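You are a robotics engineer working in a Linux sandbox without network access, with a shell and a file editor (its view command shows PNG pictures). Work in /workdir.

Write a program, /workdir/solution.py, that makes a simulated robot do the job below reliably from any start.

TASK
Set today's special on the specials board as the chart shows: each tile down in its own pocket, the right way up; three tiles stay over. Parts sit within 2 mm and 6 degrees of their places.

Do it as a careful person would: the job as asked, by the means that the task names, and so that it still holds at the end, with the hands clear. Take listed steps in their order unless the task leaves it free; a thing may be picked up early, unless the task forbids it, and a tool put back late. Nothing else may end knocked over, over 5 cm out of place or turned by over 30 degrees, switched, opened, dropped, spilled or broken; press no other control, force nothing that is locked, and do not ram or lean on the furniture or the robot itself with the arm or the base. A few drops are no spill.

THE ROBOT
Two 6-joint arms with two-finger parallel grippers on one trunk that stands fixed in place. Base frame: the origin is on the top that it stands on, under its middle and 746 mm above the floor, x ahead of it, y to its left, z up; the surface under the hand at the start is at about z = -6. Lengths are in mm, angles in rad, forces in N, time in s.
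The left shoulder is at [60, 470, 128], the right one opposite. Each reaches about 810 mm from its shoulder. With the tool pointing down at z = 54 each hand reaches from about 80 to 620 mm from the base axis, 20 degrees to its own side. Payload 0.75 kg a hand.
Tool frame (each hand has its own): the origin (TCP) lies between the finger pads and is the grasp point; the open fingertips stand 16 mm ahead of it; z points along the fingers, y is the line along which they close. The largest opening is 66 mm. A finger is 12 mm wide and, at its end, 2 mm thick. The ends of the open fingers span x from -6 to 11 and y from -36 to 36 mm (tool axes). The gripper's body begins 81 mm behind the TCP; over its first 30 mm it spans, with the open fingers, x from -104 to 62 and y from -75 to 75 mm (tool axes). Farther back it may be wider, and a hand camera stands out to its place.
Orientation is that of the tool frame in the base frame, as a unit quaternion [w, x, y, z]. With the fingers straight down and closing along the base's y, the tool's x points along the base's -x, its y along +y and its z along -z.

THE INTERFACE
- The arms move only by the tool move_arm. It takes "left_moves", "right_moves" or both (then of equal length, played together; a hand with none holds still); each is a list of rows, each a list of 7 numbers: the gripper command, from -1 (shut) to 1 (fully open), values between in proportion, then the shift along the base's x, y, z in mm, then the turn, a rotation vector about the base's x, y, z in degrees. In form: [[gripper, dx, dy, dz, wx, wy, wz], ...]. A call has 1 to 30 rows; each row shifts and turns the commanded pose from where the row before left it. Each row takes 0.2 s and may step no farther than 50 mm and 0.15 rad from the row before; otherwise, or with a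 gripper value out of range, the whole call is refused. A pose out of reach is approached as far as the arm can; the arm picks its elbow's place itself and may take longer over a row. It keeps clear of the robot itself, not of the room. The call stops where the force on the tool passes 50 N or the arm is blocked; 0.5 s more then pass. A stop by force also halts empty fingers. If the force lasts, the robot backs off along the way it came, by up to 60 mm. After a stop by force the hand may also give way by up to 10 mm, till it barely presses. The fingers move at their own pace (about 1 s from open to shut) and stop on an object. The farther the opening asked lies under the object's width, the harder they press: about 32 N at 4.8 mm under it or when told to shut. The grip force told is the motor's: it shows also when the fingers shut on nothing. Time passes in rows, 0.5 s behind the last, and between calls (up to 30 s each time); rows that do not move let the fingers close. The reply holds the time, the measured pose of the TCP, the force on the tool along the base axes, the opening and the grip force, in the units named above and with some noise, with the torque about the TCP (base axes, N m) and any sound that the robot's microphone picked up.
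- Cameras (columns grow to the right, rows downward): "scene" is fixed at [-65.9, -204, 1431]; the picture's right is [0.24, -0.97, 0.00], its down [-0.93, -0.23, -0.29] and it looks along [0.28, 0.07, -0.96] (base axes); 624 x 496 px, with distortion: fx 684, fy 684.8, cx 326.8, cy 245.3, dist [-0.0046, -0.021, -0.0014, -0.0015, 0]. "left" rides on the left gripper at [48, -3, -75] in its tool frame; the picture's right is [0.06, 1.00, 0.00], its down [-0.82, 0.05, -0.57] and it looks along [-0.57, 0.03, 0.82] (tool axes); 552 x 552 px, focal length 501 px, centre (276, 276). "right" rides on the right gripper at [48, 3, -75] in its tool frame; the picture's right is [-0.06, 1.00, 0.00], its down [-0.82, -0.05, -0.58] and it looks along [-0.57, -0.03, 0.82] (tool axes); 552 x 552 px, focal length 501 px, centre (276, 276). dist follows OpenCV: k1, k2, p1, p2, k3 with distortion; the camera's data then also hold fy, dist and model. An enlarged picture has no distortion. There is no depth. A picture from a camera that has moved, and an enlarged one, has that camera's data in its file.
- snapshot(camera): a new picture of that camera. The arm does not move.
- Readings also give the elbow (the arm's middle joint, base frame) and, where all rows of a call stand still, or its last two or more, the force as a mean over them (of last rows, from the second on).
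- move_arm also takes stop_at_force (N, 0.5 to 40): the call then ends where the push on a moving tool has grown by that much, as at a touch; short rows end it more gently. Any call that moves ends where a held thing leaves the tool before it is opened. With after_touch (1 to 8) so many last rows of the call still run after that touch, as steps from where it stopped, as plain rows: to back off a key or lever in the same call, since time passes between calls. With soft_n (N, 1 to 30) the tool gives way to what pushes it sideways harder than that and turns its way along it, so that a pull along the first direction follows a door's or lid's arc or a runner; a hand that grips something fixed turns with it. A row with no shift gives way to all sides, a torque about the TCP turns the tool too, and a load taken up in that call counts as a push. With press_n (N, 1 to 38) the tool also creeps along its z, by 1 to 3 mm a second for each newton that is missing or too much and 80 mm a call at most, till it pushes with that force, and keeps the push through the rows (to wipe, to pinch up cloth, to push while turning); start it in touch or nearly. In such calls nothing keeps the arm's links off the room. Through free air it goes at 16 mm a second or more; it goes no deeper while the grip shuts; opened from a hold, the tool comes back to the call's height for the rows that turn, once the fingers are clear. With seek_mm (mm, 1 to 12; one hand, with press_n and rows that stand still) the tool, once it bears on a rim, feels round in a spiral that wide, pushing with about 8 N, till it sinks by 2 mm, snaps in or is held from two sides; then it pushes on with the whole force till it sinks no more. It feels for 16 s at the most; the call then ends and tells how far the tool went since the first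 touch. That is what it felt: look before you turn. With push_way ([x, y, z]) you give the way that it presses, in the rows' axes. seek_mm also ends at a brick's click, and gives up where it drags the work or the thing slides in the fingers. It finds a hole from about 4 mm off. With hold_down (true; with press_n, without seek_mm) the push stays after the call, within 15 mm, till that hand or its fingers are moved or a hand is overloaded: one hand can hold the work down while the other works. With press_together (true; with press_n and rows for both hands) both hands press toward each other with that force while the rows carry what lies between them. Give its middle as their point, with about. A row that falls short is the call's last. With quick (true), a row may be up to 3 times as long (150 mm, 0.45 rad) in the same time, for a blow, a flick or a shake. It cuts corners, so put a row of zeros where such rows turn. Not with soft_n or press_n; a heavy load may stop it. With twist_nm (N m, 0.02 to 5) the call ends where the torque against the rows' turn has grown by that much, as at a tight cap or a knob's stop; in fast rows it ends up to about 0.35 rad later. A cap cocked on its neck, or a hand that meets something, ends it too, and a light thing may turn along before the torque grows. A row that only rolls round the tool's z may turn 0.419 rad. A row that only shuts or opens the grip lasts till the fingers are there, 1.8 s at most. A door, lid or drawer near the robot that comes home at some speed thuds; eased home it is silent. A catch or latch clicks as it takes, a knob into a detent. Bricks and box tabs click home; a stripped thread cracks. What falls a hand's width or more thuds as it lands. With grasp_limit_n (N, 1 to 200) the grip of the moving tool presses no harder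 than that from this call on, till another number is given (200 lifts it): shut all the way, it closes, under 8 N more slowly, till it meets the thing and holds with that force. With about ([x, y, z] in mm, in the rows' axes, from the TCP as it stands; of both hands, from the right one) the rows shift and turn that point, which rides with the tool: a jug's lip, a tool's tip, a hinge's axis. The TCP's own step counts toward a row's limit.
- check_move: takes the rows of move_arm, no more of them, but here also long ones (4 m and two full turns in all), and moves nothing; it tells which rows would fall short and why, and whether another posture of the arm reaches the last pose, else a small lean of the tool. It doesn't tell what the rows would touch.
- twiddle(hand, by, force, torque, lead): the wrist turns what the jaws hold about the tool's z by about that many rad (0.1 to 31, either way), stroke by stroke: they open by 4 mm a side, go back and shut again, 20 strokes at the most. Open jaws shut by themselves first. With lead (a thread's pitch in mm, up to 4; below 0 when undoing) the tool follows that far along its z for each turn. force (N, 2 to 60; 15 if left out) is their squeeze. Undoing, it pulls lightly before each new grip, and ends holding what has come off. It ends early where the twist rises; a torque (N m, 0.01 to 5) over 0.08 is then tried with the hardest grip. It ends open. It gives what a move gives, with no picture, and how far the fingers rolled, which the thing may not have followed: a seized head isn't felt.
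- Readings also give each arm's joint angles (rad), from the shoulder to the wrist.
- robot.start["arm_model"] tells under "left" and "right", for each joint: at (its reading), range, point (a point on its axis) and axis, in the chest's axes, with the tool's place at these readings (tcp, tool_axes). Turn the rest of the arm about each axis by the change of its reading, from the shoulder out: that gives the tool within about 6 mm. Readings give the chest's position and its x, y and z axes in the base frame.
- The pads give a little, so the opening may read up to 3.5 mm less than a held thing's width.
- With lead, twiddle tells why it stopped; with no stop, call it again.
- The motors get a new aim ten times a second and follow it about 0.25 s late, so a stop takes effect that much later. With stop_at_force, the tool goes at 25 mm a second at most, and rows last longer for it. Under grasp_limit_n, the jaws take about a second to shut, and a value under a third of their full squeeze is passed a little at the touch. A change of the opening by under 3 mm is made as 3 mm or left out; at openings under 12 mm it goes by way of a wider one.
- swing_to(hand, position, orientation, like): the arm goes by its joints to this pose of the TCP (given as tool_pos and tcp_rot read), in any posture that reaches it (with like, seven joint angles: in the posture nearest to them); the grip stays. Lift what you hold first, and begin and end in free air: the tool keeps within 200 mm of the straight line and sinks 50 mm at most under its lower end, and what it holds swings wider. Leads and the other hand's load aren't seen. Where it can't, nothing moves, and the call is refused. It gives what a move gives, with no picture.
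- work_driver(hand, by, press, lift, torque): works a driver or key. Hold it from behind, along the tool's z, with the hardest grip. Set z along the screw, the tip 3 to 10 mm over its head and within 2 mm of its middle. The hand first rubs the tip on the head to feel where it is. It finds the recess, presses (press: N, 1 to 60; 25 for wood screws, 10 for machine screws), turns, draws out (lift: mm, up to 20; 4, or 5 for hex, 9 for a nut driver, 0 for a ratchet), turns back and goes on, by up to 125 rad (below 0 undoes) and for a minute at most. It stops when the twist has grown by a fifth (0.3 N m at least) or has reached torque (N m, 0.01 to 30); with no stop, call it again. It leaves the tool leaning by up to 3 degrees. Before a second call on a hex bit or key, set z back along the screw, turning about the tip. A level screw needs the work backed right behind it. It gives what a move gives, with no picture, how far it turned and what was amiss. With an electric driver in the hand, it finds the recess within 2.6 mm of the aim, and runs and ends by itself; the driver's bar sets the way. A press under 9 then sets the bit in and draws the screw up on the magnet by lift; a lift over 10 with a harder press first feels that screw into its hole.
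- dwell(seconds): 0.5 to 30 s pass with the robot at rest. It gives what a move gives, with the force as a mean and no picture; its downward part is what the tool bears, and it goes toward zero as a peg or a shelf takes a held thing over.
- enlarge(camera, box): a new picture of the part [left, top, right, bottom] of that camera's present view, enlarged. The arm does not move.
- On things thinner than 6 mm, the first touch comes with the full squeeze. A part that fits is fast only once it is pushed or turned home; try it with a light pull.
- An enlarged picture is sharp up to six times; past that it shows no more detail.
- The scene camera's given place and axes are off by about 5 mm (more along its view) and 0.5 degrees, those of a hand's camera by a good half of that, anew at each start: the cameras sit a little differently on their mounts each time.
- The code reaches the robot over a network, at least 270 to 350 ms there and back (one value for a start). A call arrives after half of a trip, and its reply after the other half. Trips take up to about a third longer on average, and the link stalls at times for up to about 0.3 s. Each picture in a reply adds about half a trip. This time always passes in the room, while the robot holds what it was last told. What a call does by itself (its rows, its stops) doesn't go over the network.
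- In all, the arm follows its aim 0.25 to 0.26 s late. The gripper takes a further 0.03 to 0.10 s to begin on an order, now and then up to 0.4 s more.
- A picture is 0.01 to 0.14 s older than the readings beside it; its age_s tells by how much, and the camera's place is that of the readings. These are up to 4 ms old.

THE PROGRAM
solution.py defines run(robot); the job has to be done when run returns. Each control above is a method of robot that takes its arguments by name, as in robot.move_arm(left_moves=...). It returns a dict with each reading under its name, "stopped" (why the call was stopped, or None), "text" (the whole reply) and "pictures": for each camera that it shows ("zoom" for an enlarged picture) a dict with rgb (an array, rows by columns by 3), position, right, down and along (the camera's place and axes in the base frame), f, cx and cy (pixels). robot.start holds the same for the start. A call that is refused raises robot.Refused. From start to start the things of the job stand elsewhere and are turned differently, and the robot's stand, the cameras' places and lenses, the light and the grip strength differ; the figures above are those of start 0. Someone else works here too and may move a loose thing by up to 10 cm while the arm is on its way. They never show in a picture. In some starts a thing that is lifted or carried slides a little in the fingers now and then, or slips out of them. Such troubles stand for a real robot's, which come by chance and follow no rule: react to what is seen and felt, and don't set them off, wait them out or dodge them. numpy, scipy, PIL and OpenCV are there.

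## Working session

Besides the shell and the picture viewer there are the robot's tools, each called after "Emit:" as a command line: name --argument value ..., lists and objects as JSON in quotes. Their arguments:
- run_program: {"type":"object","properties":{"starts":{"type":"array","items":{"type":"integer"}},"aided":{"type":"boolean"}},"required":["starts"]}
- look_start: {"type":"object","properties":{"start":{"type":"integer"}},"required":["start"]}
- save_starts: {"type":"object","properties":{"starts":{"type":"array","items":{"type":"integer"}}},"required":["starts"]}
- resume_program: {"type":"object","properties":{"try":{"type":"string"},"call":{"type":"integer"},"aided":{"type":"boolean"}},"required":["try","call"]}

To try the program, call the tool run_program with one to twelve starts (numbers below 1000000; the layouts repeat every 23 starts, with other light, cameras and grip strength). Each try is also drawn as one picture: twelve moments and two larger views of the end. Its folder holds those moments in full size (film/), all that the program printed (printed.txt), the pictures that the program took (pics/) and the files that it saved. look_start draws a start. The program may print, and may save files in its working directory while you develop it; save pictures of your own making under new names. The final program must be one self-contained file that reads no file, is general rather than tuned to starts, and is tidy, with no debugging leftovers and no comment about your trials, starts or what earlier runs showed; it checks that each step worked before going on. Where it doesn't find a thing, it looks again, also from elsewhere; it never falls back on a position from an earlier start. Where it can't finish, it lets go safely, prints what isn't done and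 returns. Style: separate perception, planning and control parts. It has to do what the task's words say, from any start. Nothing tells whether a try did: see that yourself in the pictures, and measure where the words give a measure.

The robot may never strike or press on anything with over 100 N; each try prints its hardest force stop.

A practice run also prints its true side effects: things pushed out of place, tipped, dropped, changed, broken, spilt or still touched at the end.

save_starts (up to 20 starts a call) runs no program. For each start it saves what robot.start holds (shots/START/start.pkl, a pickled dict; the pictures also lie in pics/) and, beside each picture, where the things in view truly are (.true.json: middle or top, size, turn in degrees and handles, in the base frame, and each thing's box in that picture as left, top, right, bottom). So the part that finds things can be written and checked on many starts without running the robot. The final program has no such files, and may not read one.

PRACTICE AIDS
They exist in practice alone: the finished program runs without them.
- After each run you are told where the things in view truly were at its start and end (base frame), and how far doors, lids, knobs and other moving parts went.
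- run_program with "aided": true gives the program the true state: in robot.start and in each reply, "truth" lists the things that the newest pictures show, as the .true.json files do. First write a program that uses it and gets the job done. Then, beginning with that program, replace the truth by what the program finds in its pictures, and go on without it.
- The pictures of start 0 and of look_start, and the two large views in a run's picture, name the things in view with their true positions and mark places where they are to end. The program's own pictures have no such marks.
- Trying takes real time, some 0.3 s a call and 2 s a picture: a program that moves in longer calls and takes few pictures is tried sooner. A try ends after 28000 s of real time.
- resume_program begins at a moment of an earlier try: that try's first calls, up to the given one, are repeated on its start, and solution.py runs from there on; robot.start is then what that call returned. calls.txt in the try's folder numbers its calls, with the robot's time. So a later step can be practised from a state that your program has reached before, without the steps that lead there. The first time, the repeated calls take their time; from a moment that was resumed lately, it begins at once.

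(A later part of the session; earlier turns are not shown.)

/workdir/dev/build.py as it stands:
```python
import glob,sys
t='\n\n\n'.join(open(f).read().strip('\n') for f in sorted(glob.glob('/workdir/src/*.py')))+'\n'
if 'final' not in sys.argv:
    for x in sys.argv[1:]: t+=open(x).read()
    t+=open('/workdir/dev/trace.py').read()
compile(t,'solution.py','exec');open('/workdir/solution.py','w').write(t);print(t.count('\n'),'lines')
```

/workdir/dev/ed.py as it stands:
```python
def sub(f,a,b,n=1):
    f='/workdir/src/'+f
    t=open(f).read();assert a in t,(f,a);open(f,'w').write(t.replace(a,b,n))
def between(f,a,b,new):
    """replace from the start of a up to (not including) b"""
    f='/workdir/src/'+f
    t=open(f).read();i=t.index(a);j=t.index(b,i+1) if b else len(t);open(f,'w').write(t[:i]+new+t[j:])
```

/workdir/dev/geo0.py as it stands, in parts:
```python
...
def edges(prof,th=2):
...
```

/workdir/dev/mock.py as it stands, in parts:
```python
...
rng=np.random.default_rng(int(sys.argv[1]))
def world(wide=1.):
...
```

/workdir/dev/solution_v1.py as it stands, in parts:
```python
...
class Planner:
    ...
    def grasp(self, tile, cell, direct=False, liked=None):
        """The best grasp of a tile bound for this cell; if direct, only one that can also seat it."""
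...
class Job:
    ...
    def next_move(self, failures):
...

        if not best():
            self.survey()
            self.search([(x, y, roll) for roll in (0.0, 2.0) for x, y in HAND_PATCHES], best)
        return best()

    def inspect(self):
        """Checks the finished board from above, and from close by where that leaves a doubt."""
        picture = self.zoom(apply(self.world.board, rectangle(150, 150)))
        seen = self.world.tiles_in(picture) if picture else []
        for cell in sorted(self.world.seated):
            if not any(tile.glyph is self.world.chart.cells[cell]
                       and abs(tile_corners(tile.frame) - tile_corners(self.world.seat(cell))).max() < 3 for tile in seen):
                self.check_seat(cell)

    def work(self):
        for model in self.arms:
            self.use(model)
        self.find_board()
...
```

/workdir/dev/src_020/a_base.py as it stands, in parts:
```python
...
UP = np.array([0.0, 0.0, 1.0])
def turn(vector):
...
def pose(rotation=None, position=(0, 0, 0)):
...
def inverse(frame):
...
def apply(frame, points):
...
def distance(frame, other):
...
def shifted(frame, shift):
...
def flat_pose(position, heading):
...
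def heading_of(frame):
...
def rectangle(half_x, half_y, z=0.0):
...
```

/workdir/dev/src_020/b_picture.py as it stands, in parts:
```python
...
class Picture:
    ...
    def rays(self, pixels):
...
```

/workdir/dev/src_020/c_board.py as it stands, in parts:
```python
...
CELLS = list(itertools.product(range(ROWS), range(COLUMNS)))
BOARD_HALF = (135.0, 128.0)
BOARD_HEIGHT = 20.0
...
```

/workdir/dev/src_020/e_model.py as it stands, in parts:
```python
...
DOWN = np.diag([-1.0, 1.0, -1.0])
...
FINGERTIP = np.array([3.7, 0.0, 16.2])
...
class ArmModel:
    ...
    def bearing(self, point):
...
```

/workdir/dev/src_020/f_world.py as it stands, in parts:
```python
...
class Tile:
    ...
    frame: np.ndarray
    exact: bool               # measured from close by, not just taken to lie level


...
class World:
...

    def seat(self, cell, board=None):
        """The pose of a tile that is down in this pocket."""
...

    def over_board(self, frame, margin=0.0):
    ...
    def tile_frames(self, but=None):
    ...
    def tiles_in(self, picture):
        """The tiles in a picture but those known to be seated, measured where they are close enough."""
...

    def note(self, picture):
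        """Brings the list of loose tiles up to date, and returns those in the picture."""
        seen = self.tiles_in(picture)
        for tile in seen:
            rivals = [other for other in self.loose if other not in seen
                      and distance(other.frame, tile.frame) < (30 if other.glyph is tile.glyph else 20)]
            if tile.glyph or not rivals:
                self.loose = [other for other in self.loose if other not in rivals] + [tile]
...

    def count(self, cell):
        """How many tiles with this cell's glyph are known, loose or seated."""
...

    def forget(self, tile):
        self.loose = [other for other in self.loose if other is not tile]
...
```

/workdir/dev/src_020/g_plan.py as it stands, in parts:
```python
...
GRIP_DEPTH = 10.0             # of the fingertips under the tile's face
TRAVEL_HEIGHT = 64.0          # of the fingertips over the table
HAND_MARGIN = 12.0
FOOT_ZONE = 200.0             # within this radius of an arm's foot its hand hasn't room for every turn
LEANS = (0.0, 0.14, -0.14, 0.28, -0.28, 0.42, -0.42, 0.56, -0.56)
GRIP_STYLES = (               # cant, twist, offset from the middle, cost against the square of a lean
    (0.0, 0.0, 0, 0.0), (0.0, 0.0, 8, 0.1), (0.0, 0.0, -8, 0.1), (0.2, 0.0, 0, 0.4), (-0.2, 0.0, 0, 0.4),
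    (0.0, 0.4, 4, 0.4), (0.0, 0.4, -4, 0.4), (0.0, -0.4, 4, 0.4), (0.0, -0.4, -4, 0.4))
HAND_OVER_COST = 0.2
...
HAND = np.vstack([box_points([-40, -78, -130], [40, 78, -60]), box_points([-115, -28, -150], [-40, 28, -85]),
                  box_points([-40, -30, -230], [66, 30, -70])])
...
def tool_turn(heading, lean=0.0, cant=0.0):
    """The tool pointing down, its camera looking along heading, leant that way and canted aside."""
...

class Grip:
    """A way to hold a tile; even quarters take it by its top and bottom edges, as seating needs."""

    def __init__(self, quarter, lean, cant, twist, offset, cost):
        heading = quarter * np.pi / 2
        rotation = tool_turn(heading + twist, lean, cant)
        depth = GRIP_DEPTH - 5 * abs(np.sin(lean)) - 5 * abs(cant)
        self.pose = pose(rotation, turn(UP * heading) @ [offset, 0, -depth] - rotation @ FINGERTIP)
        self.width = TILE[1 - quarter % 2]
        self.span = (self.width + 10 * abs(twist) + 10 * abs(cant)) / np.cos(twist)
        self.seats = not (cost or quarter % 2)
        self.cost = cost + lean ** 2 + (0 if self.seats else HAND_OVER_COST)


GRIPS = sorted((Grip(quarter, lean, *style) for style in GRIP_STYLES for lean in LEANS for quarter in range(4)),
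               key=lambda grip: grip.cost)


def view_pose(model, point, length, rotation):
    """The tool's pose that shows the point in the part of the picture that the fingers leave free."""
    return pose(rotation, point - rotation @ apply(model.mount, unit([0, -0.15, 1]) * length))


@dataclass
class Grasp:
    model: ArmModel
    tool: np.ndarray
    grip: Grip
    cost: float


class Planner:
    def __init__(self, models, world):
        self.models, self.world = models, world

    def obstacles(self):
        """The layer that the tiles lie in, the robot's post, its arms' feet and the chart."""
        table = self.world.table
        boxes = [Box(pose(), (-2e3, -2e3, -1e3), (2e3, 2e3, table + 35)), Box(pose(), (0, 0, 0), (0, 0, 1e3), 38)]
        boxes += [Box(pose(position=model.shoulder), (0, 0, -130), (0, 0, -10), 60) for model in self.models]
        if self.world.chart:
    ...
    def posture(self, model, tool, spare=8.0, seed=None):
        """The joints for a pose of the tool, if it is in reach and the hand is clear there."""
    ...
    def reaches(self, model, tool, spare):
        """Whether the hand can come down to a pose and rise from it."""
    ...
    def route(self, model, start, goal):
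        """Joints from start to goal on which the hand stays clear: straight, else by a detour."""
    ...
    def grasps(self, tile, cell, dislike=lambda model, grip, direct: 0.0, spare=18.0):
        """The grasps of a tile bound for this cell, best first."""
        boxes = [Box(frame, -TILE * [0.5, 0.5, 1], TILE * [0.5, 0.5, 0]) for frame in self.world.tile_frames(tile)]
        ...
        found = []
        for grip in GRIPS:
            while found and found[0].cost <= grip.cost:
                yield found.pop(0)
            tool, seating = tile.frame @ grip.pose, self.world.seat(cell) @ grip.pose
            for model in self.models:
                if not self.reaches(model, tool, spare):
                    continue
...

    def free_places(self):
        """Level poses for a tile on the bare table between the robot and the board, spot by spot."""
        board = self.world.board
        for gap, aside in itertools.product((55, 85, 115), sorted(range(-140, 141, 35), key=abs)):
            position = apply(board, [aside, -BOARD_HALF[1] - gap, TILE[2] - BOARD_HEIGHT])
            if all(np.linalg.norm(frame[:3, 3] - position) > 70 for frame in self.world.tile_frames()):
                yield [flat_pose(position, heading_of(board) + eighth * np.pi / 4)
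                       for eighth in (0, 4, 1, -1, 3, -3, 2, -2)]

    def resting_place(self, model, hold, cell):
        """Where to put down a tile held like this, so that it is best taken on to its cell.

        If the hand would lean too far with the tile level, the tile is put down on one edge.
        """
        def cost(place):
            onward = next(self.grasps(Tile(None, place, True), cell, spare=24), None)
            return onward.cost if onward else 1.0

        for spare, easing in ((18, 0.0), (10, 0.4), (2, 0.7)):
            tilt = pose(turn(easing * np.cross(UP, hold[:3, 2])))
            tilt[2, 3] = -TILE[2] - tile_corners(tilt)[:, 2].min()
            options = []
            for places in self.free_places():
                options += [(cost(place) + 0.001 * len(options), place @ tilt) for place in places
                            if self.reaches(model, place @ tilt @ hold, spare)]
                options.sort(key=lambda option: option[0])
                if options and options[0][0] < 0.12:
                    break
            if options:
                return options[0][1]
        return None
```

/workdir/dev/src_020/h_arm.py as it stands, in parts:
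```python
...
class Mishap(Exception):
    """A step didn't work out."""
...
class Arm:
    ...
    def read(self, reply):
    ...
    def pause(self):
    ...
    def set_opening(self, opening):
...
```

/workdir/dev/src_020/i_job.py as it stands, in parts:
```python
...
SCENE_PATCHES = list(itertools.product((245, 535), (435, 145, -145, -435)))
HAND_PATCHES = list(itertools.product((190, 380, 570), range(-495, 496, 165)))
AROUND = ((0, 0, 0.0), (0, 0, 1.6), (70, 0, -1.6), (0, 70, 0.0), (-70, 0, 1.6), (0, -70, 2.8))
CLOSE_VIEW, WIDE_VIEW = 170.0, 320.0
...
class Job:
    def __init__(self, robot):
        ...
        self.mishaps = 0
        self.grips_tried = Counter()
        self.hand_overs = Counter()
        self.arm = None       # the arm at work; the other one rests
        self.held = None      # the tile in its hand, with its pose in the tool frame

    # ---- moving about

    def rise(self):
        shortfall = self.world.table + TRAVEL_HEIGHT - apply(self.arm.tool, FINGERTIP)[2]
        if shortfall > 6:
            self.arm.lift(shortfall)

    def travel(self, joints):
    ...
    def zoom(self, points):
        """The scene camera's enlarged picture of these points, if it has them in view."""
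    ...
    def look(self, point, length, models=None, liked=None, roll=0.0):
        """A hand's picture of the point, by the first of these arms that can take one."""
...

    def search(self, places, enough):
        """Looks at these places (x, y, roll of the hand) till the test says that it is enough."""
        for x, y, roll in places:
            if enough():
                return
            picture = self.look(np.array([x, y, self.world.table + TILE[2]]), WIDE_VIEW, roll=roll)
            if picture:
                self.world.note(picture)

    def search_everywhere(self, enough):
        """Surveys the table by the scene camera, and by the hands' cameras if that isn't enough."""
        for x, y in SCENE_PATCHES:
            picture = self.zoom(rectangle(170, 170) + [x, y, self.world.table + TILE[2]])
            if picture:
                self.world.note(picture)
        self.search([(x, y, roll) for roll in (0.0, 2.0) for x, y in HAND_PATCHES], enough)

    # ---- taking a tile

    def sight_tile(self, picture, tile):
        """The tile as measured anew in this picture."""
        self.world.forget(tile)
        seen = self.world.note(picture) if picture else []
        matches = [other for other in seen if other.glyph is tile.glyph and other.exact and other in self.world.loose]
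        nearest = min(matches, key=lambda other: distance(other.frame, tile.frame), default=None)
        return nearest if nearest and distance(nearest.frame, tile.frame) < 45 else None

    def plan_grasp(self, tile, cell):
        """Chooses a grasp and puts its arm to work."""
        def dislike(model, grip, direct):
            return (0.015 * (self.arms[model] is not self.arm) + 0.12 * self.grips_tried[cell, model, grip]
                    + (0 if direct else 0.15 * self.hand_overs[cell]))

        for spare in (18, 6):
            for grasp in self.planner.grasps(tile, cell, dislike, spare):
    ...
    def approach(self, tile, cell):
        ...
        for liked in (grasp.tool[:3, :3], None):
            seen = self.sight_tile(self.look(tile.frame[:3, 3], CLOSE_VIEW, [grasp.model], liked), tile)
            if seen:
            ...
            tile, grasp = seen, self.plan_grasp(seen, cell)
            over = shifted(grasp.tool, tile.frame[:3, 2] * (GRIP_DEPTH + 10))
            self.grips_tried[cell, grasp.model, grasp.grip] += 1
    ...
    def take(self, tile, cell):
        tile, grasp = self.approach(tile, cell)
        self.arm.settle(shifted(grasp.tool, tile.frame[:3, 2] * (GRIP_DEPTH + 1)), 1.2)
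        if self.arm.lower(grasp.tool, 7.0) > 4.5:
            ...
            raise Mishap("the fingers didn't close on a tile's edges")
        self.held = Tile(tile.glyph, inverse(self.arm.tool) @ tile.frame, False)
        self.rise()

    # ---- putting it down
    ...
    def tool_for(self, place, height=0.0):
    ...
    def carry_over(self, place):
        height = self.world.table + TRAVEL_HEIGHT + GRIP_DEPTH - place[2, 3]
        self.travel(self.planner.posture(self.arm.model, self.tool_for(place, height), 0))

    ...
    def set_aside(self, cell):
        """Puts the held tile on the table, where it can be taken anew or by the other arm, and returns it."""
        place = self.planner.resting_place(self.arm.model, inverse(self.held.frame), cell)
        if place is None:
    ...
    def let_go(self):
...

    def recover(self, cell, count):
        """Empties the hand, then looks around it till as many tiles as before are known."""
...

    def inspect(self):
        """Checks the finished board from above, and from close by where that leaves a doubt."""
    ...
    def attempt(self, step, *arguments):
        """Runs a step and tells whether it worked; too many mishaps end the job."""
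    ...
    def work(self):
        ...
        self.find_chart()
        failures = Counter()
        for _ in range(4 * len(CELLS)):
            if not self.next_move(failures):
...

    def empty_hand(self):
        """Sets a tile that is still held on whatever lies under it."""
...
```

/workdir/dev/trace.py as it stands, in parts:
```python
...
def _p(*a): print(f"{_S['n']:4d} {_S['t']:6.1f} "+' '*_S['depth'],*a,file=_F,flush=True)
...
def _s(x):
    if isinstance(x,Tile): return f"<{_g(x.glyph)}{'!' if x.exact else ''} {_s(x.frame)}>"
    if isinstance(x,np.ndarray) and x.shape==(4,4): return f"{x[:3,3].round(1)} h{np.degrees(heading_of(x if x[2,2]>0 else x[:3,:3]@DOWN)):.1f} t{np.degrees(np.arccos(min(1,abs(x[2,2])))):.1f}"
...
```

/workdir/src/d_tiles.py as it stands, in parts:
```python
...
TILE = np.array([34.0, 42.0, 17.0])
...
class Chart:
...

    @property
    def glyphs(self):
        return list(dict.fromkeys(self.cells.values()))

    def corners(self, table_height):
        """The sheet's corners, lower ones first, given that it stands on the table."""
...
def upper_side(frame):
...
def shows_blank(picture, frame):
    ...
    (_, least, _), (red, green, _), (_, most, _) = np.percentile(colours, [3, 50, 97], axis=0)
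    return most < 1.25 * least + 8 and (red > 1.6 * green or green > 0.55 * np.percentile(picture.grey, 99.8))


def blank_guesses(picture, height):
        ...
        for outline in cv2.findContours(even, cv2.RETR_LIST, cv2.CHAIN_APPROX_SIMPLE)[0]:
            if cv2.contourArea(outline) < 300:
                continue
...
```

```bash
cd /workdir && cat > /tmp/e.py <<'E'
exec(open('/workdir/dev/ed.py').read())
sub('d_tiles.py','''    return most < 1.25 * least + 8 and (red > 1.6 * green or green > 0.55 * np.percentile(picture.grey, 99.8))
''','''    bright = (0.5 if red > 1.6 * green else 0.76) * np.percentile(picture.grey, 99.8)
    return most < 1.25 * least + 8 and red > bright
''')
sub('d_tiles.py','if cv2.contourArea(outline) < 300:','if cv2.contourArea(outline) < 300 or picture.rays(outline)[..., 2].mean() > -0.66:')

# world
sub('f_world.py','''    exact: bool               # measured from close by, not just taken to lie level
''','''    exact: bool               # measured on its edges, not just taken to lie level

    @property
    def overturned(self):
        return upper_side(self.frame) is not FRONT
''')
sub('f_world.py','''    def note(self, picture):
        """Brings the list of loose tiles up to date, and returns those in the picture."""
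        seen = self.tiles_in(picture)
''','''    def note(self, picture, overturned=False):
        """Brings the list of loose tiles up to date, and returns those in the picture."""
        if picture is None:
            return []
        seen = self.tiles_in(picture)
        if overturned:
            seen += [Tile(None, frame, True) for frame in find_overturned(picture, self.table)]
''')
sub('f_world.py','if tile.glyph or not rivals:','if tile.glyph or tile.exact or not rivals:')
between('f_world.py','    def count(self, cell):','    def forget','''    def count(self, glyph):
        """How many tiles with this glyph are known, loose or seated."""
        seated = [self.chart.cells[cell] for cell in self.seated]
        return [*seated, *(tile.glyph for tile in self.loose)].count(glyph)

''')
sub('f_world.py','''    def seat(self, cell''','''    @property
    def overturned(self):
        return [tile for tile in self.loose if tile.overturned]

    def seat(self, cell''')

# plan
between('g_plan.py','class Grip:','def view_pose','''class Grip:
    """A way to hold a tile from the side that is up. Seating needs the middle of its top and bottom edges."""

    def __init__(self, side, quarter, lean, cant=0.0, twist=0.0, offset=0.0, cost=0.0):
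        heading = quarter * np.pi / 2
        rotation = tool_turn(heading + twist, lean, cant)
        depth = GRIP_DEPTH - 5 * abs(np.sin(lean)) - 5 * abs(cant)
        fingertip = turn(UP * heading) @ [offset * side.size[quarter % 2] / TILE[quarter % 2], 0, -depth]
        self.pose = side.pose @ pose(rotation, fingertip - rotation @ FINGERTIP)
        self.width = side.size[1 - quarter % 2]
        self.span = (self.width + 10 * abs(twist) + 10 * abs(cant)) / np.cos(twist)
        self.seats = side is FRONT and not (cost or quarter % 2)
        self.cost = cost + lean ** 2 + (0 if self.seats else HAND_OVER_COST)
        self.tipping = self.leeway = 0.0


class TippingGrip(Grip):
    """The hand leans back to take the tile, and forward to put it down, which tips it onto its next side."""

    def __init__(self, side):
        super().__init__(side, 0, -0.5, offset=6 * (side is BACK))
        self.cost = 0.0
        self.tipping = 1.32 if side is BACK else 1.15
        self.leeway = 20.0        # how much lower than usual the hand's body may come


def grips_from(side):
    grips = [Grip(side, quarter, lean, *style) for style in GRIP_STYLES for lean in LEANS for quarter in range(4)]
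    return sorted(grips if side is FRONT else [TippingGrip(side), *grips], key=lambda grip: grip.cost)


GRIPS = {side: grips_from(side) for side in (FRONT, *BLANK_SIDES)}


def grounded(rotation):
    """The pose of a tile that is turned like this and rests on the origin."""
    corners = tile_corners(pose(rotation))
    return pose(rotation, -np.r_[corners[:, :2].mean(axis=0), corners[:, 2].min()])


''')
sub('g_plan.py','''        for grip in GRIPS:
''','''        seat = self.world.seat(cell) if cell else tile.frame
        for grip in GRIPS[upper_side(tile.frame)]:
''')
sub('g_plan.py','bound for this cell, best first','bound for this cell, if for any, best first')
sub('g_plan.py','tile.frame @ grip.pose, self.world.seat(cell) @ grip.pose','tile.frame @ grip.pose, seat @ grip.pose')
sub('g_plan.py','if not self.reaches(model, tool, spare):','if not self.reaches(model, shifted(tool, UP * grip.leeway), spare):')
between('g_plan.py','    def free_places(self):',None,'''    def free_places(self):
        """Level poses on the bare table between the robot and the board, spot by spot."""
        board = self.world.board
        for gap, aside in itertools.product((55, 85, 115), sorted(range(-140, 141, 35), key=abs)):
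            position = apply(board, [aside, -BOARD_HALF[1] - gap, -BOARD_HEIGHT])
            if all(np.linalg.norm(frame[:3, 3] - position) > 72 for frame in self.world.tile_frames()):
                yield [flat_pose(position, heading_of(board) + eighth * np.pi / 4)
                       for eighth in (0, 4, 1, -1, 3, -3, 2, -2)]

    def best_place(self, model, hold, cell, attitude, spare, leeway=0.0):
        """Where to put down a tile that is held and turned like this, so that it is best taken on."""
        def cost(place):
            onward = next(self.grasps(Tile(None, place @ lying, True), cell, spare=24), None)
            return onward.cost if onward else 1.0

        touching, lying = grounded(attitude), grounded(levelled(attitude))
        options = []
        for places in self.free_places():
            options += [(cost(place) + 0.001 * len(options), place @ touching) for place in places
                        if self.reaches(model, shifted(place @ touching @ hold, UP * leeway), spare)]
            options.sort(key=lambda option: option[0])
            if options and options[0][0] < 0.12:
                break
        return options[0][1] if options else None

    def resting_place(self, model, hold, cell, grip):
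        """Where to put down a held tile: tipped if the grip is for that, else as level as the arm can."""
        level = upper_side(pose(DOWN) @ inverse(hold)).pose[:3, :3].T
        lean = np.cross(UP, level @ hold[:3, 2])
        ways = ((turn([0, -grip.tipping, 0]) @ level, 18, grip.leeway),
                (turn(0.4 * lean) @ level, 10), (turn(0.7 * lean) @ level, 2))
        places = (self.best_place(model, hold, cell, *way) for way in ways)
        return next((place for place in places if place is not None), None)
''')
sub('g_plan.py','def grounded(','''def levelled(rotation):
    """How a tile that is turned like this comes to lie."""
    top = top_of(pose(rotation))
    return turn(UP * heading_of(top)) @ top[:3, :3].T @ rotation


def grounded(''')

# job
f='i_job.py'
sub(f,'''        self.held = None      # the tile in its hand, with its pose in the tool frame
''','''        self.held = None      # the tile in its hand, with its pose in the tool frame
        self.grip = None      # and how it was taken
        self.searches = itertools.cycle(HAND_SEARCHES)
''')
sub(f,'''HAND_PATCHES = list(itertools.product((190, 380, 570), range(-495, 496, 165)))
''','''HAND_SEARCHES = [[(x, y, roll) for y in range(-495, 496, 165)] for roll in (0.0, 2.0) for x in (190, 380, 570)]
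''')
sub(f,'''        shortfall = self.world.table + TRAVEL_HEIGHT - apply(self.arm.tool, FINGERTIP)[2]
        if shortfall''','''        shortfall = self.world.table + TRAVEL_HEIGHT - apply(self.arm.tool, FINGERTIP)[2]
        if self.held:
            shortfall = self.lift_needed(self.arm.tool @ self.held.frame)
        if shortfall''')
sub(f,'''    def rise(self):''','''    def lift_needed(self, frame):
        """How far a tile in this pose has to rise to be carried."""
        return self.world.table + CARRY_HEIGHT - tile_corners(frame)[:, 2].min()

    def rise(self):''')
sub(f,'''        height = self.world.table + TRAVEL_HEIGHT + GRIP_DEPTH - place[2, 3]
        self.travel(self.planner.posture(self.arm.model, self.tool_for(place, height), 0))''','''        self.travel(self.planner.posture(self.arm.model, self.tool_for(place, self.lift_needed(place)), 0))''')
sub('g_plan.py','''HAND_MARGIN = 12.0''','''CARRY_HEIGHT = 57.0           # of a held tile's underside
HAND_MARGIN = 12.0''')
between(f,'    def search(self, places, enough):','    def plan_grasp','''    def search(self, places, enough):
        """Looks at these places (x, y, roll of the hand) till the test says that it is enough."""
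        for x, y, roll in places:
            if not enough():
                picture = self.look(np.array([x, y, self.world.table + TILE[2]]), WIDE_VIEW, roll=roll)
                self.world.note(picture, overturned=self.mishaps > 0)

    def survey(self):
        for x, y in SCENE_PATCHES:
            self.world.note(self.zoom(rectangle(170, 170) + [x, y, self.world.table + TILE[2]]))

    def search_everywhere(self):
        """Seeks a tile to move, by the hands' cameras and the scene camera in turn."""
        for places in itertools.islice(self.searches, len(HAND_SEARCHES)):
            self.search(places, self.next_move)
            if not self.next_move():
                self.survey()
            if self.next_move():
                return
        raise Mishap("not all tiles were found")

    # ---- taking a tile

    def sight_tile(self, picture, tile):
        """The tile as measured anew in this picture."""
        self.world.forget(tile)
        matches = [other for other in self.world.note(picture, overturned=tile.glyph is None)
                   if other.glyph is tile.glyph and other.exact and distance(other.frame, tile.frame) < 45]
        seen = min(matches, key=lambda other: distance(other.frame, tile.frame), default=None)
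        if seen and seen.overturned:
            seen.frame = min(seen.frame, turned_about(seen.frame), key=lambda frame: misfit(frame, tile.frame))
        return seen

''')
sub(f,'tile.frame[:3, 2] * (GRIP_DEPTH + 10)','top_of(tile.frame)[:3, 2] * (GRIP_DEPTH + 10)')
sub(f,'tile.frame[:3, 2] * (GRIP_DEPTH + 1))','top_of(tile.frame)[:3, 2] * (GRIP_DEPTH + 1))')
sub(f,'self.look(tile.frame[:3, 3], CLOSE_VIEW,','self.look(top_of(tile.frame)[:3, 3], CLOSE_VIEW,')
sub(f,'''        self.held = Tile(tile.glyph, inverse(self.arm.tool) @ tile.frame, False)
''','''        self.held = Tile(tile.glyph, inverse(self.arm.tool) @ tile.frame, False)
        self.grip = grasp.grip
''')
sub(f,'inverse(self.held.frame), cell)','inverse(self.held.frame), cell, self.grip)')
sub(f,'''            seen = self.world.note(picture) if picture else []
''','''            seen = self.world.note(picture)
''')
between(f,'    def recover(self, cell, count):','    def inspect(self):','''    def turn_over(self, tile):
        """Tips an overturned tile onto its next side, or takes it to where there is room for that."""
        self.take(tile, None)
        tile = self.set_aside(None)
        self.sight_tile(self.look(top_of(tile.frame)[:3, 3], CLOSE_VIEW + 50, [self.arm.model]), tile)
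        if not any(distance(other.frame, tile.frame) < 60 for other in self.world.loose):
            raise Mishap("a tile isn't where it was put")

    def recover(self, cell, glyph, count):
        """Empties the hand, then looks around it till as many tiles with the glyph as before are known."""
        if self.arm is None:
            return
        self.arm.pause()
        if self.held and self.arm.holding:
            self.set_aside(cell)
        else:
            self.let_go()
        x, y = self.arm.tool[:2, 3]
        self.search([(x + dx, y + dy, roll) for dx, dy, roll in AROUND],
                    lambda: self.world.overturned or self.world.count(glyph) >= count)

    def next_move(self):
        if self.world.overturned:
            return self.world.overturned[-1], None
        return self.planner.next_move(self.failures, self.arm and self.arm.model)

''')
sub(f,'''        self.grips_tried = Counter()''','''        self.failures = Counter()
        self.grips_tried = Counter()''')
between(f,'''        failures = Counter()
        for _ in''','    def empty_hand','''        self.survey()
        for _ in range(4 * len(CELLS)):
            if not self.next_move() and not self.attempt(self.search_everywhere):
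                self.search_everywhere()
            tile, cell = self.next_move()
            count = self.world.count(tile.glyph)
            if not (self.attempt(self.move_tile, tile, cell) if cell else self.attempt(self.turn_over, tile)):
                self.failures[cell] += 1
                while not self.attempt(self.recover, cell, tile.glyph, count):
                    pass
            while not self.world.open_cells:
                if self.attempt(self.inspect) and not self.world.open_cells:
                    return
        raise Mishap("the moves lead nowhere")

''')
E
python /tmp/e.py && python dev/t_blank.py | tail -c 40 && python dev/t_blank.py 020_start{294800,476469,43152,874992,237920,759144,441370,697569,142467,873340,801008,396094} 019_start6907 | tail -c 500
cat > /tmp/a.py <<'E'
import sys;sys.argv=['',0,'']
__name__='x';exec(open('/workdir/dev/mock.py').read())
for i in range(14):
    w=world();pl=Planner(models,w);side=BLANK_SIDES[i%3]
    f=flat_pose([rng.uniform(200,480),rng.uniform(-350,350),w.table],rng.uniform(0,7))
    if w.over_board(f,20): f[2,3]+=20
    f=f@grounded(side.pose[:3,:3].T);s=f'{f[:3,3].round()} ';t0=time.time()
    for k in range(6):
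        t=Tile(None,f,True)
        if not t.overturned:break
        g=next(pl.grasps(t,None));p=pl.resting_place(g.model,g.grip.pose,None,g.grip)
        tool=p@g.grip.pose
        s+=f'| h{upper_side(f).size[2]:.0f} {g.model.side[0]} c{g.cost:.2f} tip{g.grip.tipping} lean{np.degrees(np.arccos(-tool[2,2])):.0f} low{apply(tool,HAND)[:,2].min()-w.table:.0f} '
        f=pose(position=[*tile_corners(p).mean(0)[:2],w.table])@grounded(levelled(p[:3,:3]))
    print(s,round(time.time()-t0,1))
E
python /tmp/a.py
```

```text
t90/90 h42  | 36 46 0.11403958971907453
0 1037 0.07737071833707097
[392. 105.   5.] | h17 l c0.20 tip0.0 lean0 low83 | h17 l c0.00 tip1.32 lean47 low38 | h34 l c0.00 tip1.15 lean37 low49  0.2
[216. -58.  15.] | h34 r c0.00 tip1.15 lean37 low49  0.1
[211. 259.  11.] | h42 l c0.00 tip1.15 lean37 low53  0.0
[ 357. -169.   23.] | h17 r c0.00 tip1.32 lean47 low38 | h34 r c0.00 tip1.15 lean37 low49  0.1
[285. 145.   3.] | h34 l c0.00 tip1.15 lean37 low49  0.1
[255. -72.  26.] | h42 r c0.00 tip1.15 lean37 low53  0.0
[456. 186. -12.] | h17 l c0.20 tip0.0 lean0 low83 | h17 l c0.00 tip1.32 lean47 low38 | h34 l c0.00 tip1.15 lean37 low49  0.2
[428. -76.  22.] | h34 r c0.00 tip1.15 lean37 low49  0.1
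[349. 178.  35.] | h42 l c0.00 tip1.15 lean37 low53  0.1
[323.  62.  18.] | h17 l c0.00 tip1.32 lean47 low38 | h34 l c0.00 tip1.15 lean37 low49  0.2
[ 370. -290.    5.] | h34 r c0.00 tip1.15 lean37 low49  0.1
[ 216. -107.   25.] | h42 r c0.01 tip1.15 lean37 low53  0.1
[ 433. -229.  -12.] | h17 r c0.01 tip1.32 lean47 low38 | h34 r c0.00 tip1.15 lean37 low49  0.1
[ 402. -209.   21.] | h34 r c0.00 tip1.15 lean37 low49  0.1
```

```bash
cd /workdir && cat > /tmp/e.py <<'E'
exec(open('/workdir/dev/ed.py').read())
sub('f_world.py','''        seen = self.tiles_in(picture)
        if overturned:
            seen += [Tile(None, frame, True) for frame in find_overturned(picture, self.table)]
''','''        blanks = find_overturned(picture, self.table) if overturned else []
        seen = [Tile(None, frame, True) for frame in blanks]
        seen += [tile for tile in self.tiles_in(picture)
                 if tile.exact or all(distance(tile.frame, frame) > 25 for frame in blanks)]
''')
E
python /tmp/e.py; cat > dev/inject2.py <<'E'

# ---------------- development only: made-up drops that overturn the tile
_rng=np.random.default_rng();_I=dict(ins=0)
MOST_MISHAPS=40
_ins=Job.insert
def _ins2(self,cell):
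    _I['ins']+=1
    if _I['ins'] in (1,4,8,12,16):
        for _ in range(200):
            m=self.arm.model;lean=_rng.uniform(.6,.85);w=self.world
            p=w.seat(cell)[:3,3];p=p+(self.arm.tool[:3,3]-p)*_rng.uniform(0,1);p[2]=w.table+_rng.uniform(100,130)
            j=self.planner.posture(m,pose(tool_turn(m.bearing(p)+_rng.uniform(-1,1),lean),p),15)
            if j is not None and self.planner.route(m,self.arm.joints,j): break
        self.travel(j);o=self.arm.opening;self.arm.set_opening(56);self.arm.set_opening(o);_p('INJECT drop',_s(self.arm.tool))
        raise Mishap('made-up slip')
    return _ins(self,cell)
Job.insert=_ins2
E
sed -i 's/if isinstance(x,Tile): return f"<{_g(x.glyph)}/if isinstance(x,Tile) and x.overturned: return f"<#{upper_side(x.frame).size[2]:.0f} {_s(top_of(x.frame))}>"\n    if isinstance(x,Tile): return f"<{_g(x.glyph)}/' dev/trace.py; python dev/build.py dev/inject2.py
```

```text
1996 lines
```

Emit:
run_program --starts '[9200,9204,9208,9213,9217,9221]' --aided true

```text
start 9200: the program ran to its end; ended at 1728 s after 1105 calls; force stops 0; side effects: none; picture: runs/021_start9200/film.png
truly, at the start (base frame, mm): specials board middle [370.0, -24.0, 4.0], turned -88.0 degrees; letter tile middle [258.0, 358.0, 12.0], turned 150.0 degrees; letter tile middle [294.0, -235.0, 12.0], turned -6.0 degrees; letter tile middle [531.0, -346.0, 12.0], turned -26.0 degrees; letter tile middle [322.0, 178.0, 12.0], turned -128.0 degrees; letter tile middle [415.0, 201.0, 12.0], turned 35.0 degrees; letter tile middle [176.0, 252.0, 8.0], turned 30.0 degrees; letter tile middle [300.0, -329.0, 12.0], turned -98.0 degrees; letter tile middle [580.0, -434.0, 7.0], turned 57.0 degrees; letter tile middle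 [194.0, 145.0, 8.0], turned 65.0 degrees; letter tile middle [392.0, -313.0, 12.0], turned -89.0 degrees; price tile middle [312.0, -501.0, 2.0], turned 32.0 degrees; price tile middle [538.0, -267.0, 12.0], turned -29.0 degrees; price tile middle [354.0, 297.0, 12.0], turned -172.0 degrees; spare letter tile middle [389.0, -225.0, 12.0], turned -87.0 degrees; tile board middle [354.0, 294.0, -1.0], turned -91.0 degrees
truly, at the end (base frame, mm): specials board middle [370.0, -24.0, 4.0], turned -88.0 degrees; letter tile middle [409.0, 78.0, 17.0], turned -88.0 degrees; letter tile middle [409.0, 38.0, 17.0], turned -88.0 degrees; letter tile middle [412.0, -2.0, 17.0], turned -88.0 degrees; letter tile middle [413.0, -42.0, 17.0], turned -88.0 degrees; letter tile middle [415.0, -82.0, 17.0], turned -88.0 degrees; letter tile middle [348.0, 35.0, 17.0], turned -88.0 degrees; letter tile middle [346.0, 76.0, 17.0], turned -88.0 degrees; letter tile middle [415.0, -121.0, 17.0], turned -88.0 degrees; letter tile middle [351.0, -44.0, 17.0], turned -88.0 degrees; letter tile middle [353.0, -84.0, 17.0], turned -88.0 degrees; letter tile middle [354.0, -124.0, 17.0], turned -88.0 degrees; price tile middle [286.0, 34.0, 17.0], turned -88.0 degrees; price tile middle [287.0, -7.0, 17.0], turned -88.0 degrees; price tile middle [288.0, -47.0, 17.0], turned -88.0 degrees; price tile middle [290.0, -86.0, 17.0], turned -88.0 degrees
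The board is set as the chart shows.

start 9204: the program ran to its end; ended at 2232 s after 1412 calls; force stops 0; side effects: none; picture: runs/021_start9204/film.png
truly, at the start (base frame, mm): specials board middle [401.0, 31.0, 6.0], turned -102.0 degrees; letter tile middle [351.0, 483.0, 14.0], turned -122.0 degrees; letter tile middle [593.0, 330.0, 11.0], turned -73.0 degrees; letter tile middle [233.0, -178.0, 14.0], turned -14.0 degrees; letter tile middle [450.0, -284.0, 14.0], turned 30.0 degrees; letter tile middle [432.0, 284.0, 14.0], turned 20.0 degrees; letter tile middle [515.0, 237.0, 14.0], turned -103.0 degrees; letter tile middle [328.0, 376.0, 14.0], turned -97.0 degrees; letter tile middle [223.0, -256.0, 14.0], turned 84.0 degrees; letter tile middle [357.0, 266.0, 14.0], turned -138.0 degrees; letter tile middle [317.0, -269.0, 14.0], turned -97.0 degrees; price tile middle [181.0, -327.0, 14.0], turned -39.0 degrees; price tile middle [454.0, -174.0, 14.0], turned 15.0 degrees; price tile middle [513.0, 511.0, 13.0], turned 124.0 degrees; price tile middle [423.0, 373.0, 14.0], turned -174.0 degrees; spare letter tile middle [328.0, -181.0, 14.0], turned -96.0 degrees
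truly, at the end (base frame, mm): specials board middle [401.0, 31.0, 6.0], turned -102.0 degrees; letter tile middle [463.0, 121.0, 19.0], turned -102.0 degrees; letter tile middle [430.0, -36.0, 19.0], turned -102.0 degrees; letter tile middle [446.0, 43.0, 19.0], turned -102.0 degrees; letter tile middle [438.0, 4.0, 19.0], turned -102.0 degrees; letter tile middle [454.0, 82.0, 19.0], turned -102.0 degrees; letter tile middle [395.0, 94.0, 19.0], turned -102.0 degrees; letter tile middle [403.0, 134.0, 19.0], turned -102.0 degrees; letter tile middle [422.0, -75.0, 19.0], turned -102.0 degrees; letter tile middle [377.0, 16.0, 19.0], turned -102.0 degrees; letter tile middle [370.0, -24.0, 19.0], turned -102.0 degrees; letter tile middle [362.0, -62.0, 19.0], turned -102.0 degrees; price tile middle [334.0, 107.0, 19.0], turned -102.0 degrees; price tile middle [325.0, 68.0, 19.0], turned -102.0 degrees; price tile middle [318.0, 28.0, 19.0], turned -102.0 degrees; price tile middle [309.0, -10.0, 19.0], turned -102.0 degrees
The board is set as the chart shows.

start 9208: the program ran to its end; ended at 1551 s after 937 calls; force stops 0; side effects: none; picture: runs/021_start9208/film.png
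truly, at the start (base frame, mm): specials board middle [405.0, -70.0, 9.0], turned -98.0 degrees; letter tile middle [469.0, 224.0, 17.0], turned -103.0 degrees; letter tile middle [261.0, -303.0, 17.0], turned -12.0 degrees; letter tile middle [450.0, -424.0, 17.0], turned -136.0 degrees; letter tile middle [312.0, 176.0, 17.0], turned 167.0 degrees; letter tile middle [468.0, 167.0, 17.0], turned 118.0 degrees; letter tile middle [202.0, 269.0, 13.0], turned -22.0 degrees; letter tile middle [159.0, -376.0, 7.0], turned 26.0 degrees; letter tile middle [425.0, -557.0, 13.0], turned -177.0 degrees; letter tile middle [239.0, 57.0, 7.0], turned 61.0 degrees; letter tile middle [348.0, -392.0, 17.0], turned -95.0 degrees; price tile middle [246.0, -434.0, 17.0], turned 106.0 degrees; price tile middle [426.0, -356.0, 17.0], turned -5.0 degrees; price tile middle [451.0, 302.0, 17.0], turned 114.0 degrees; price tile middle [377.0, 246.0, 17.0], turned 179.0 degrees; spare price tile middle [341.0, -480.0, 17.0], turned 80.0 degrees
truly, at the end (base frame, mm): specials board middle [405.0, -70.0, 9.0], turned -98.0 degrees; letter tile middle [460.0, 24.0, 22.0], turned -98.0 degrees; letter tile middle [494.0, -70.0, 27.0], turned -101.0 degrees; letter tile middle [448.0, -56.0, 22.0], turned -97.0 degrees; letter tile middle [444.0, -96.0, 22.0], turned -98.0 degrees; letter tile middle [454.0, -17.0, 22.0], turned -98.0 degrees; letter tile middle [409.0, 43.0, 28.0], turned 76.0 degrees; letter tile middle [202.0, 269.0, 13.0], turned -21.0 degrees; letter tile middle [159.0, -376.0, 7.0], turned 26.0 degrees; letter tile middle [382.0, -87.0, 22.0], turned -98.0 degrees; letter tile middle [376.0, -127.0, 22.0], turned -98.0 degrees; letter tile middle [372.0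, -167.0, 22.0], turned -97.0 degrees; price tile middle [331.0, -1.0, 22.0], turned -98.0 degrees; price tile middle [326.0, -40.0, 22.0], turned -97.0 degrees; price tile middle [320.0, -79.0, 22.0], turned -98.0 degrees; price tile middle [315.0, -118.0, 22.0], turned -98.0 degrees
Stopped: a tile isn't where it was.
Not done: row 1 pocket 5, row 1 pocket 6, row 2 pocket 1, row 2 pocket 2

start 9213: the program ran to its end; ended at 1915 s after 1113 calls; force stops 0; side effects: none; picture: runs/021_start9213/film.png
truly, at the start (base frame, mm): specials board middle [364.0, 52.0, 3.0], turned -94.0 degrees; letter tile middle [249.0, 506.0, 11.0], turned 138.0 degrees; letter tile middle [494.0, 382.0, 11.0], turned -97.0 degrees; letter tile middle [263.0, -165.0, 11.0], turned -11.0 degrees; letter tile middle [504.0, -248.0, 11.0], turned 177.0 degrees; letter tile middle [372.0, 302.0, 11.0], turned 35.0 degrees; letter tile middle [450.0, 254.0, 11.0], turned 22.0 degrees; letter tile middle [224.0, 397.0, 6.0], turned -174.0 degrees; letter tile middle [286.0, -300.0, 11.0], turned 35.0 degrees; letter tile middle [403.0, -392.0, 11.0], turned 85.0 degrees; letter tile middle [293.0, 356.0, 11.0], turned 116.0 degrees; letter tile middle [353.0, -252.0, 11.0], turned -94.0 degrees; price tile middle [239.0, -434.0, 1.0], turned 132.0 degrees; price tile middle [431.0, -167.0, 11.0], turned -45.0 degrees; price tile middle [479.0, 448.0, 11.0], turned 22.0 degrees; price tile middle [400.0, 395.0, 11.0], turned -175.0 degrees
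truly, at the end (base frame, mm): specials board middle [363.0, 52.0, 3.0], turned -94.0 degrees; letter tile middle [404.0, 29.0, 16.0], turned -94.0 degrees; letter tile middle [348.0, 114.0, 16.0], turned -94.0 degrees; letter tile middle [352.0, 153.0, 16.0], turned -94.0 degrees; letter tile middle [286.0, -300.0, 11.0], turned 35.0 degrees; letter tile middle [403.0, -392.0, 11.0], turned 85.0 degrees; letter tile middle [339.0, -6.0, 16.0], turned -94.0 degrees; letter tile middle [353.0, -252.0, 11.0], turned -94.0 degrees; price tile middle [286.0, 118.0, 16.0], turned -94.0 degrees; price tile middle [181.0, 68.0, 1.0], turned 85.0 degrees; price tile middle [280.0, 38.0, 16.0], turned -95.0 degrees; price tile middle [277.0, -2.0, 16.0], turned -94.0 degrees; spare price tile middle [348.0, -340.0, 11.0], turned 81.0 degrees; tile board middle [353.0, -252.0, -3.0], turned -94.0 degrees; spare letter tile middle [359.0, -164.0, 11.0], turned -93.0 degrees
Stopped: a tile isn't where it was.
Not done: row 1 pocket 6, row 2 pocket 4, row 2 pocket 6, row 3 pocket 3

start 9217: the program ran to its end; ended at 2487 s after 1232 calls; force stops 0; side effects: none; picture: runs/021_start9217/film.png
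truly, at the start (base frame, mm): specials board middle [398.0, 22.0, 6.0], turned -95.0 degrees; letter tile middle [383.0, 393.0, 14.0], turned 86.0 degrees; letter tile middle [519.0, 308.0, 14.0], turned -110.0 degrees; letter tile middle [261.0, -212.0, 14.0], turned -17.0 degrees; letter tile middle [414.0, -334.0, 14.0], turned -140.0 degrees; letter tile middle [432.0, 219.0, 14.0], turned 136.0 degrees; letter tile middle [506.0, 211.0, 14.0], turned 48.0 degrees; letter tile middle [244.0, 367.0, 4.0], turned -118.0 degrees; letter tile middle [292.0, -278.0, 14.0], turned -21.0 degrees; letter tile middle [404.0, -454.0, 14.0], turned 51.0 degrees; letter tile middle [352.0, 249.0, 14.0], turned 73.0 degrees; letter tile middle [342.0, -307.0, 14.0], turned -100.0 degrees; price tile middle [148.0, -294.0, 4.0], turned 0.0 degrees; price tile middle [472.0, -206.0, 14.0], turned 89.0 degrees; price tile middle [567.0, 432.0, 14.0], turned 122.0 degrees; price tile middle [433.0, 347.0, 14.0], turned 178.0 degrees
truly, at the end (base frame, mm): specials board middle [397.0, 22.0, 6.0], turned -95.0 degrees; letter tile middle [447.0, 118.0, 19.0], turned -95.0 degrees; letter tile middle [434.0, -41.0, 19.0], turned -95.0 degrees; letter tile middle [441.0, 39.0, 19.0], turned -94.0 degrees; letter tile middle [437.0, -1.0, 19.0], turned -95.0 degrees; letter tile middle [444.0, 79.0, 19.0], turned -94.0 degrees; letter tile middle [382.0, 84.0, 19.0], turned -94.0 degrees; letter tile middle [385.0, 123.0, 19.0], turned -95.0 degrees; letter tile middle [431.0, -80.0, 19.0], turned -95.0 degrees; letter tile middle [376.0, 3.0, 19.0], turned -94.0 degrees; letter tile middle [373.0, -37.0, 19.0], turned -95.0 degrees; letter tile middle [370.0, -76.0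, 19.0], turned -95.0 degrees; price tile middle [320.0, 89.0, 19.0], turned -95.0 degrees; price tile middle [317.0, 48.0, 19.0], turned -94.0 degrees; price tile middle [317.0, 4.0, 28.0], turned -4.0 degrees; price tile middle [310.0, -31.0, 19.0], turned -94.0 degrees
Stopped: a tile isn't where it was.
Not done: row 3 pocket 4

start 9221: the program ran to its end; ended at 1894 s after 1183 calls; force stops 0; side effects: none; picture: runs/021_start9221/film.png
truly, at the start (base frame, mm): specials board middle [419.0, -23.0, 7.0], turned -93.0 degrees; letter tile middle [297.0, 355.0, 15.0], turned -54.0 degrees; letter tile middle [573.0, 295.0, 11.0], turned 39.0 degrees; letter tile middle [240.0, -303.0, 15.0], turned 1.0 degrees; letter tile middle [464.0, -359.0, 15.0], turned -141.0 degrees; letter tile middle [396.0, 160.0, 15.0], turned -168.0 degrees; letter tile middle [459.0, 171.0, 15.0], turned -7.0 degrees; letter tile middle [269.0, 288.0, 15.0], turned 103.0 degrees; letter tile middle [251.0, -381.0, 15.0], turned 99.0 degrees; letter tile middle [415.0, -516.0, 10.0], turned -74.0 degrees; letter tile middle [330.0, 197.0, 15.0], turned -151.0 degrees; letter tile middle [345.0, -369.0, 15.0], turned -82.0 degrees; price tile middle [237.0, -504.0, 15.0], turned 165.0 degrees; price tile middle [564.0, -329.0, 5.0], turned 163.0 degrees; price tile middle [537.0, 367.0, 15.0], turned -47.0 degrees; price tile middle [395.0, 282.0, 15.0], turned -176.0 degrees
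truly, at the end (base frame, mm): specials board middle [419.0, -23.0, 7.0], turned -93.0 degrees; letter tile middle [465.0, 75.0, 20.0], turned -93.0 degrees; letter tile middle [739.0, 273.0, 5.0], turned -20.0 degrees; letter tile middle [462.0, -5.0, 20.0], turned -93.0 degrees; letter tile middle [460.0, -45.0, 20.0], turned -92.0 degrees; letter tile middle [238.0, -17.0, 5.0], turned 88.0 degrees; letter tile middle [403.0, 37.0, 20.0], turned -93.0 degrees; letter tile middle [404.0, 78.0, 20.0], turned -92.0 degrees; letter tile middle [251.0, -381.0, 15.0], turned 99.0 degrees; letter tile middle [415.0, -516.0, 10.0], turned -74.0 degrees; letter tile middle [397.0, -82.0, 20.0], turned -93.0 degrees; letter tile middle [345.0, -369.0, 15.0], turned -82.0 degrees; price tile middle [238.0, 54.0, 5.0], turned -47.0 degrees; price tile middle [564.0, -329.0, 5.0], turned 163.0 degrees; price tile middle [337.0, -40.0, 20.0], turned -92.0 degrees; price tile middle [334.0, -79.0, 20.0], turned -92.0 degrees
Stopped: a tile isn't where it was.
Not done: row 1 pocket 2, row 1 pocket 5, row 1 pocket 6, row 2 pocket 4, row 2 pocket 6, row 3 pocket 2, row 3 pocket 3
```

```bash
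cd /workdir && python dev/stats.py 021 | grep -v -E "slides|board|moved" | cut -c1-170; for s in 9200 9204 9208 9213 9217 9221; do echo == $s; grep -E "INJECT|turn_over|MISHAP" runs/021_start$s/trace.txt | sed -E 's/^ *([0-9]+) +[0-9.]+ +/\1 /; s/MISHAP (a tile )?//; s/turn_over <(#[0-9]+) .*/\1/; s/INJECT.*/DROP/' | grep -v made-up | sed "s/isn't where it was/gone/" | tr '\n' ',' | cut -c1-900; echo; done
```

```text
021_start9200 1105 1727.5  END real 1505 cpu 99 | goes {0: 5, 1: 15} asides 26 checks 15 / 15 refind 0 searches 0
     5 x MISHAP made-up slip ['94', '189', '399', '666', '810']
     14 x MISHAP a tile isn't where it was ['227', '414', '424', '434', '444', '454']
021_start9204 1412 2231.7  END real 1952 cpu 126 | goes {0: 5, 1: 15} asides 46 checks 15 / 15 refind 0 searches 0
     5 x MISHAP made-up slip ['62', '228', '565', '754', '958']
     13 x MISHAP a tile isn't where it was ['245', '267', '277', '287', '303', '319']
     1 x TEXT ['heard: thud'] ['564']
021_start9208 937 1550.5  END real 1327 cpu 111 | goes {0: 5, 1: 11} asides 6 checks 11 / 11 refind 0 searches 0
     5 x MISHAP made-up slip ['84', '195', '306', '540', '687']
     36 x MISHAP a tile isn't where it was ['318', '327', '337', '347', '357', '367']
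021_start9213 1113 1915.0  END real 1603 cpu 111 | goes {0: 5, 1: 11} asides 16 checks 11 / 11 refind 0 searches 0
     5 x MISHAP made-up slip ['61', '150', '259', '377', '497']
     36 x MISHAP a tile isn't where it was ['511', '523', '534', '544', '554', '566']
021_start9217 1232 2486.7  END real 1995 cpu 169 | goes {0: 5, 1: 14} asides 6 checks 14 / 14 refind 0 searches 1
     5 x MISHAP made-up slip ['61', '144', '312', '440', '1108']
     36 x MISHAP a tile isn't where it was ['449', '465', '485', '497', '521', '531']
021_start9221 1183 1894.2  END real 1592 cpu 111 | goes {0: 4, 1: 7, 2: 1} asides 30 checks 8 / 8 refind 0 searches 0
     4 x MISHAP made-up slip ['88', '321', '436', '1032']
     36 x MISHAP a tile isn't where it was ['128', '140', '154', '168', '474', '485']
     1 x MISHAP a tile is out of reach ['327']
== 9200
94 DROP,98 #34,189 DROP,193 #17,222 #17,227 gone,234 #17,262 #34,399 DROP,408 #17,414 gone,419 #17,424 gone,429 #17,434 gone,439 #17,444 gone,449 #17,454 gone,459 #17,464 gone,469 #17,474 gone,479 #17,484 gone,489 #17,518 #17,543 #34,666 DROP,810 DROP,814 #17,819 gone,824 #17,829 gone,834 #17,840 gone,845 #17,850 gone,855 #17,860 gone,865 #17,894 #17,921 #42,958 #34,

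== 9204
62 DROP,66 #17,91 #34,228 DROP,232 #17,245 gone,252 #17,267 gone,272 #17,277 gone,282 #17,287 gone,294 #17,303 gone,310 #17,319 gone,326 #17,339 gone,344 #17,353 gone,360 #17,369 gone,376 #17,384 gone,389 #17,417 #17,448 #34,565 DROP,569 #17,593 #42,622 #42,754 DROP,760 #34,786 #42,790 gone,958 DROP,962 #17,990 #17,1017 #34,1023 gone,1028 #34,1057 #42,1085 #42,1115 #34,1149 #42,1176 #42,1181 gone,1186 #34,1213 #34,1239 #42,1269 #42,

== 9208
84 DROP,88 #34,195 DROP,306 DROP,312 #17,318 gone,323 #17,327 gone,333 #17,337 gone,343 #17,347 gone,353 #17,357 gone,363 #17,367 gone,373 #17,377 gone,383 #17,387 gone,393 #17,397 gone,403 #17,407 gone,413 #17,417 gone,423 #17,430 gone,540 DROP,687 DROP,691 #17,698 gone,703 #17,708 gone,713 #17,718 gone,723 #17,729 gone,734 #17,739 gone,744 #17,749 gone,754 #17,759 gone,764 #17,769 gone,774 #17,779 gone,784 #17,789 gone,794 #17,800 gone,805 #17,812 gone,817 #17,822 gone,827 #17,833 gone,838 #17,843 gone,848 #17,853 gone,858 #17,863 gone,868 #17,873 gone,878 #17,883 gone,888 #17,893 gone,898 #17,903 gone,908 #17,914 gone,919 #17,924 gone,929 #17,934 gone,

== 9213
61 DROP,150 DROP,259 DROP,377 DROP,497 DROP,504 #17,511 gone,518 #17,523 gone,530 #17,534 gone,540 #17,544 gone,550 #17,554 gone,560 #17,566 gone,573 #17,600 #17,605 gone,611 #17,616 gone,621 #17,627 gone,632 #17,637 gone,642 #17,647 gone,652 #17,657 gone,662 #17,669 gone,675 #17,681 gone,687 #17,693 gone,699 #17,703 gone,707 #17,711 gone,715 #17,744 #17,775 #17,780 gone,787 #17,794 gone,799 #17,805 gone,810 #17,816 gone,821 #17,826 gone,831 #17,857 #17,866 gone,872 #17,901 #17,908 gone,914 #17,942 #17,948 gone,955 #17,961 gone,967 #17,996 #17,1029 #17,1035 gone,1042 #17,1047 gone,1052 #17,1056 gone,1060 #17,1064 gone,1068 #17,1072 gone,1076 #17,1080 gone,1084 #17,1088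 gone,1092 #17,1096 gone,1100 #17,1104 gone,1108 #17,1112 gone,

== 9217
61 DROP,144 DROP,149 #17,179 #34,312 DROP,440 DROP,444 #17,449 gone,454 #17,465 gone,475 #17,485 gone,490 #17,497 gone,508 #17,521 gone,526 #17,531 gone,536 #17,541 gone,552 #17,559 gone,565 #17,570 gone,575 #17,580 gone,591 #17,598 gone,605 #17,612 gone,619 #17,625 gone,635 #17,642 gone,654 #17,667 gone,672 #17,677 gone,689 #17,697 gone,702 #17,707 gone,719 #17,728 gone,733 #17,741 gone,753 #17,758 gone,770 #17,782 gone,787 #17,797 gone,809 #17,814 gone,826 #17,833 gone,837 #17,847 gone,854 #17,864 gone,876 #17,881 gone,893 #17,901 gone,906 #17,916 gone,926 #17,931 gone,943 #17,954 gone,959 #17,964 gone,976 #17,982 gone,987 #17,992 gone,1108 DROP,1226 #17,1231 gone,

== 9221
88 DROP,92 #17,122 #17,128 gone,133 #17,140 gone,145 #17,154 gone,160 #17,168 gone,174 #17,204 #34,321 DROP,327 is out of reach,436 DROP,440 #17,468 #17,474 gone,479 #17,485 gone,491 #17,522 #17,547 #17,573 #17,578 gone,584 #17,588 gone,592 #17,598 gone,603 #17,609 gone,614 #17,619 gone,624 #17,630 gone,635 #17,663 #17,668 gone,673 #17,701 #17,706 gone,711 #17,717 gone,723 #17,729 gone,735 #17,742 gone,748 #17,756 gone,762 #17,770 gone,776 #17,782 gone,788 #17,792 gone,796 #17,803 gone,808 #17,814 gone,820 #17,826 gone,831 #17,837 gone,842 #17,870 #17,897 #34,1032 DROP,1036 #17,1041 gone,1046 #17,1053 gone,1058 #17,1084 #17,1110 #17,1116 gone,1122 #17,1126 gone,1130 #17,1134 gone,1138 #17,1142 gone,1146 #17,1150 gone,1154 #17,1158 gone,1162 #17,1166 gone,1170 #17,1174 gone,1178 #17,1182 gone,
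```

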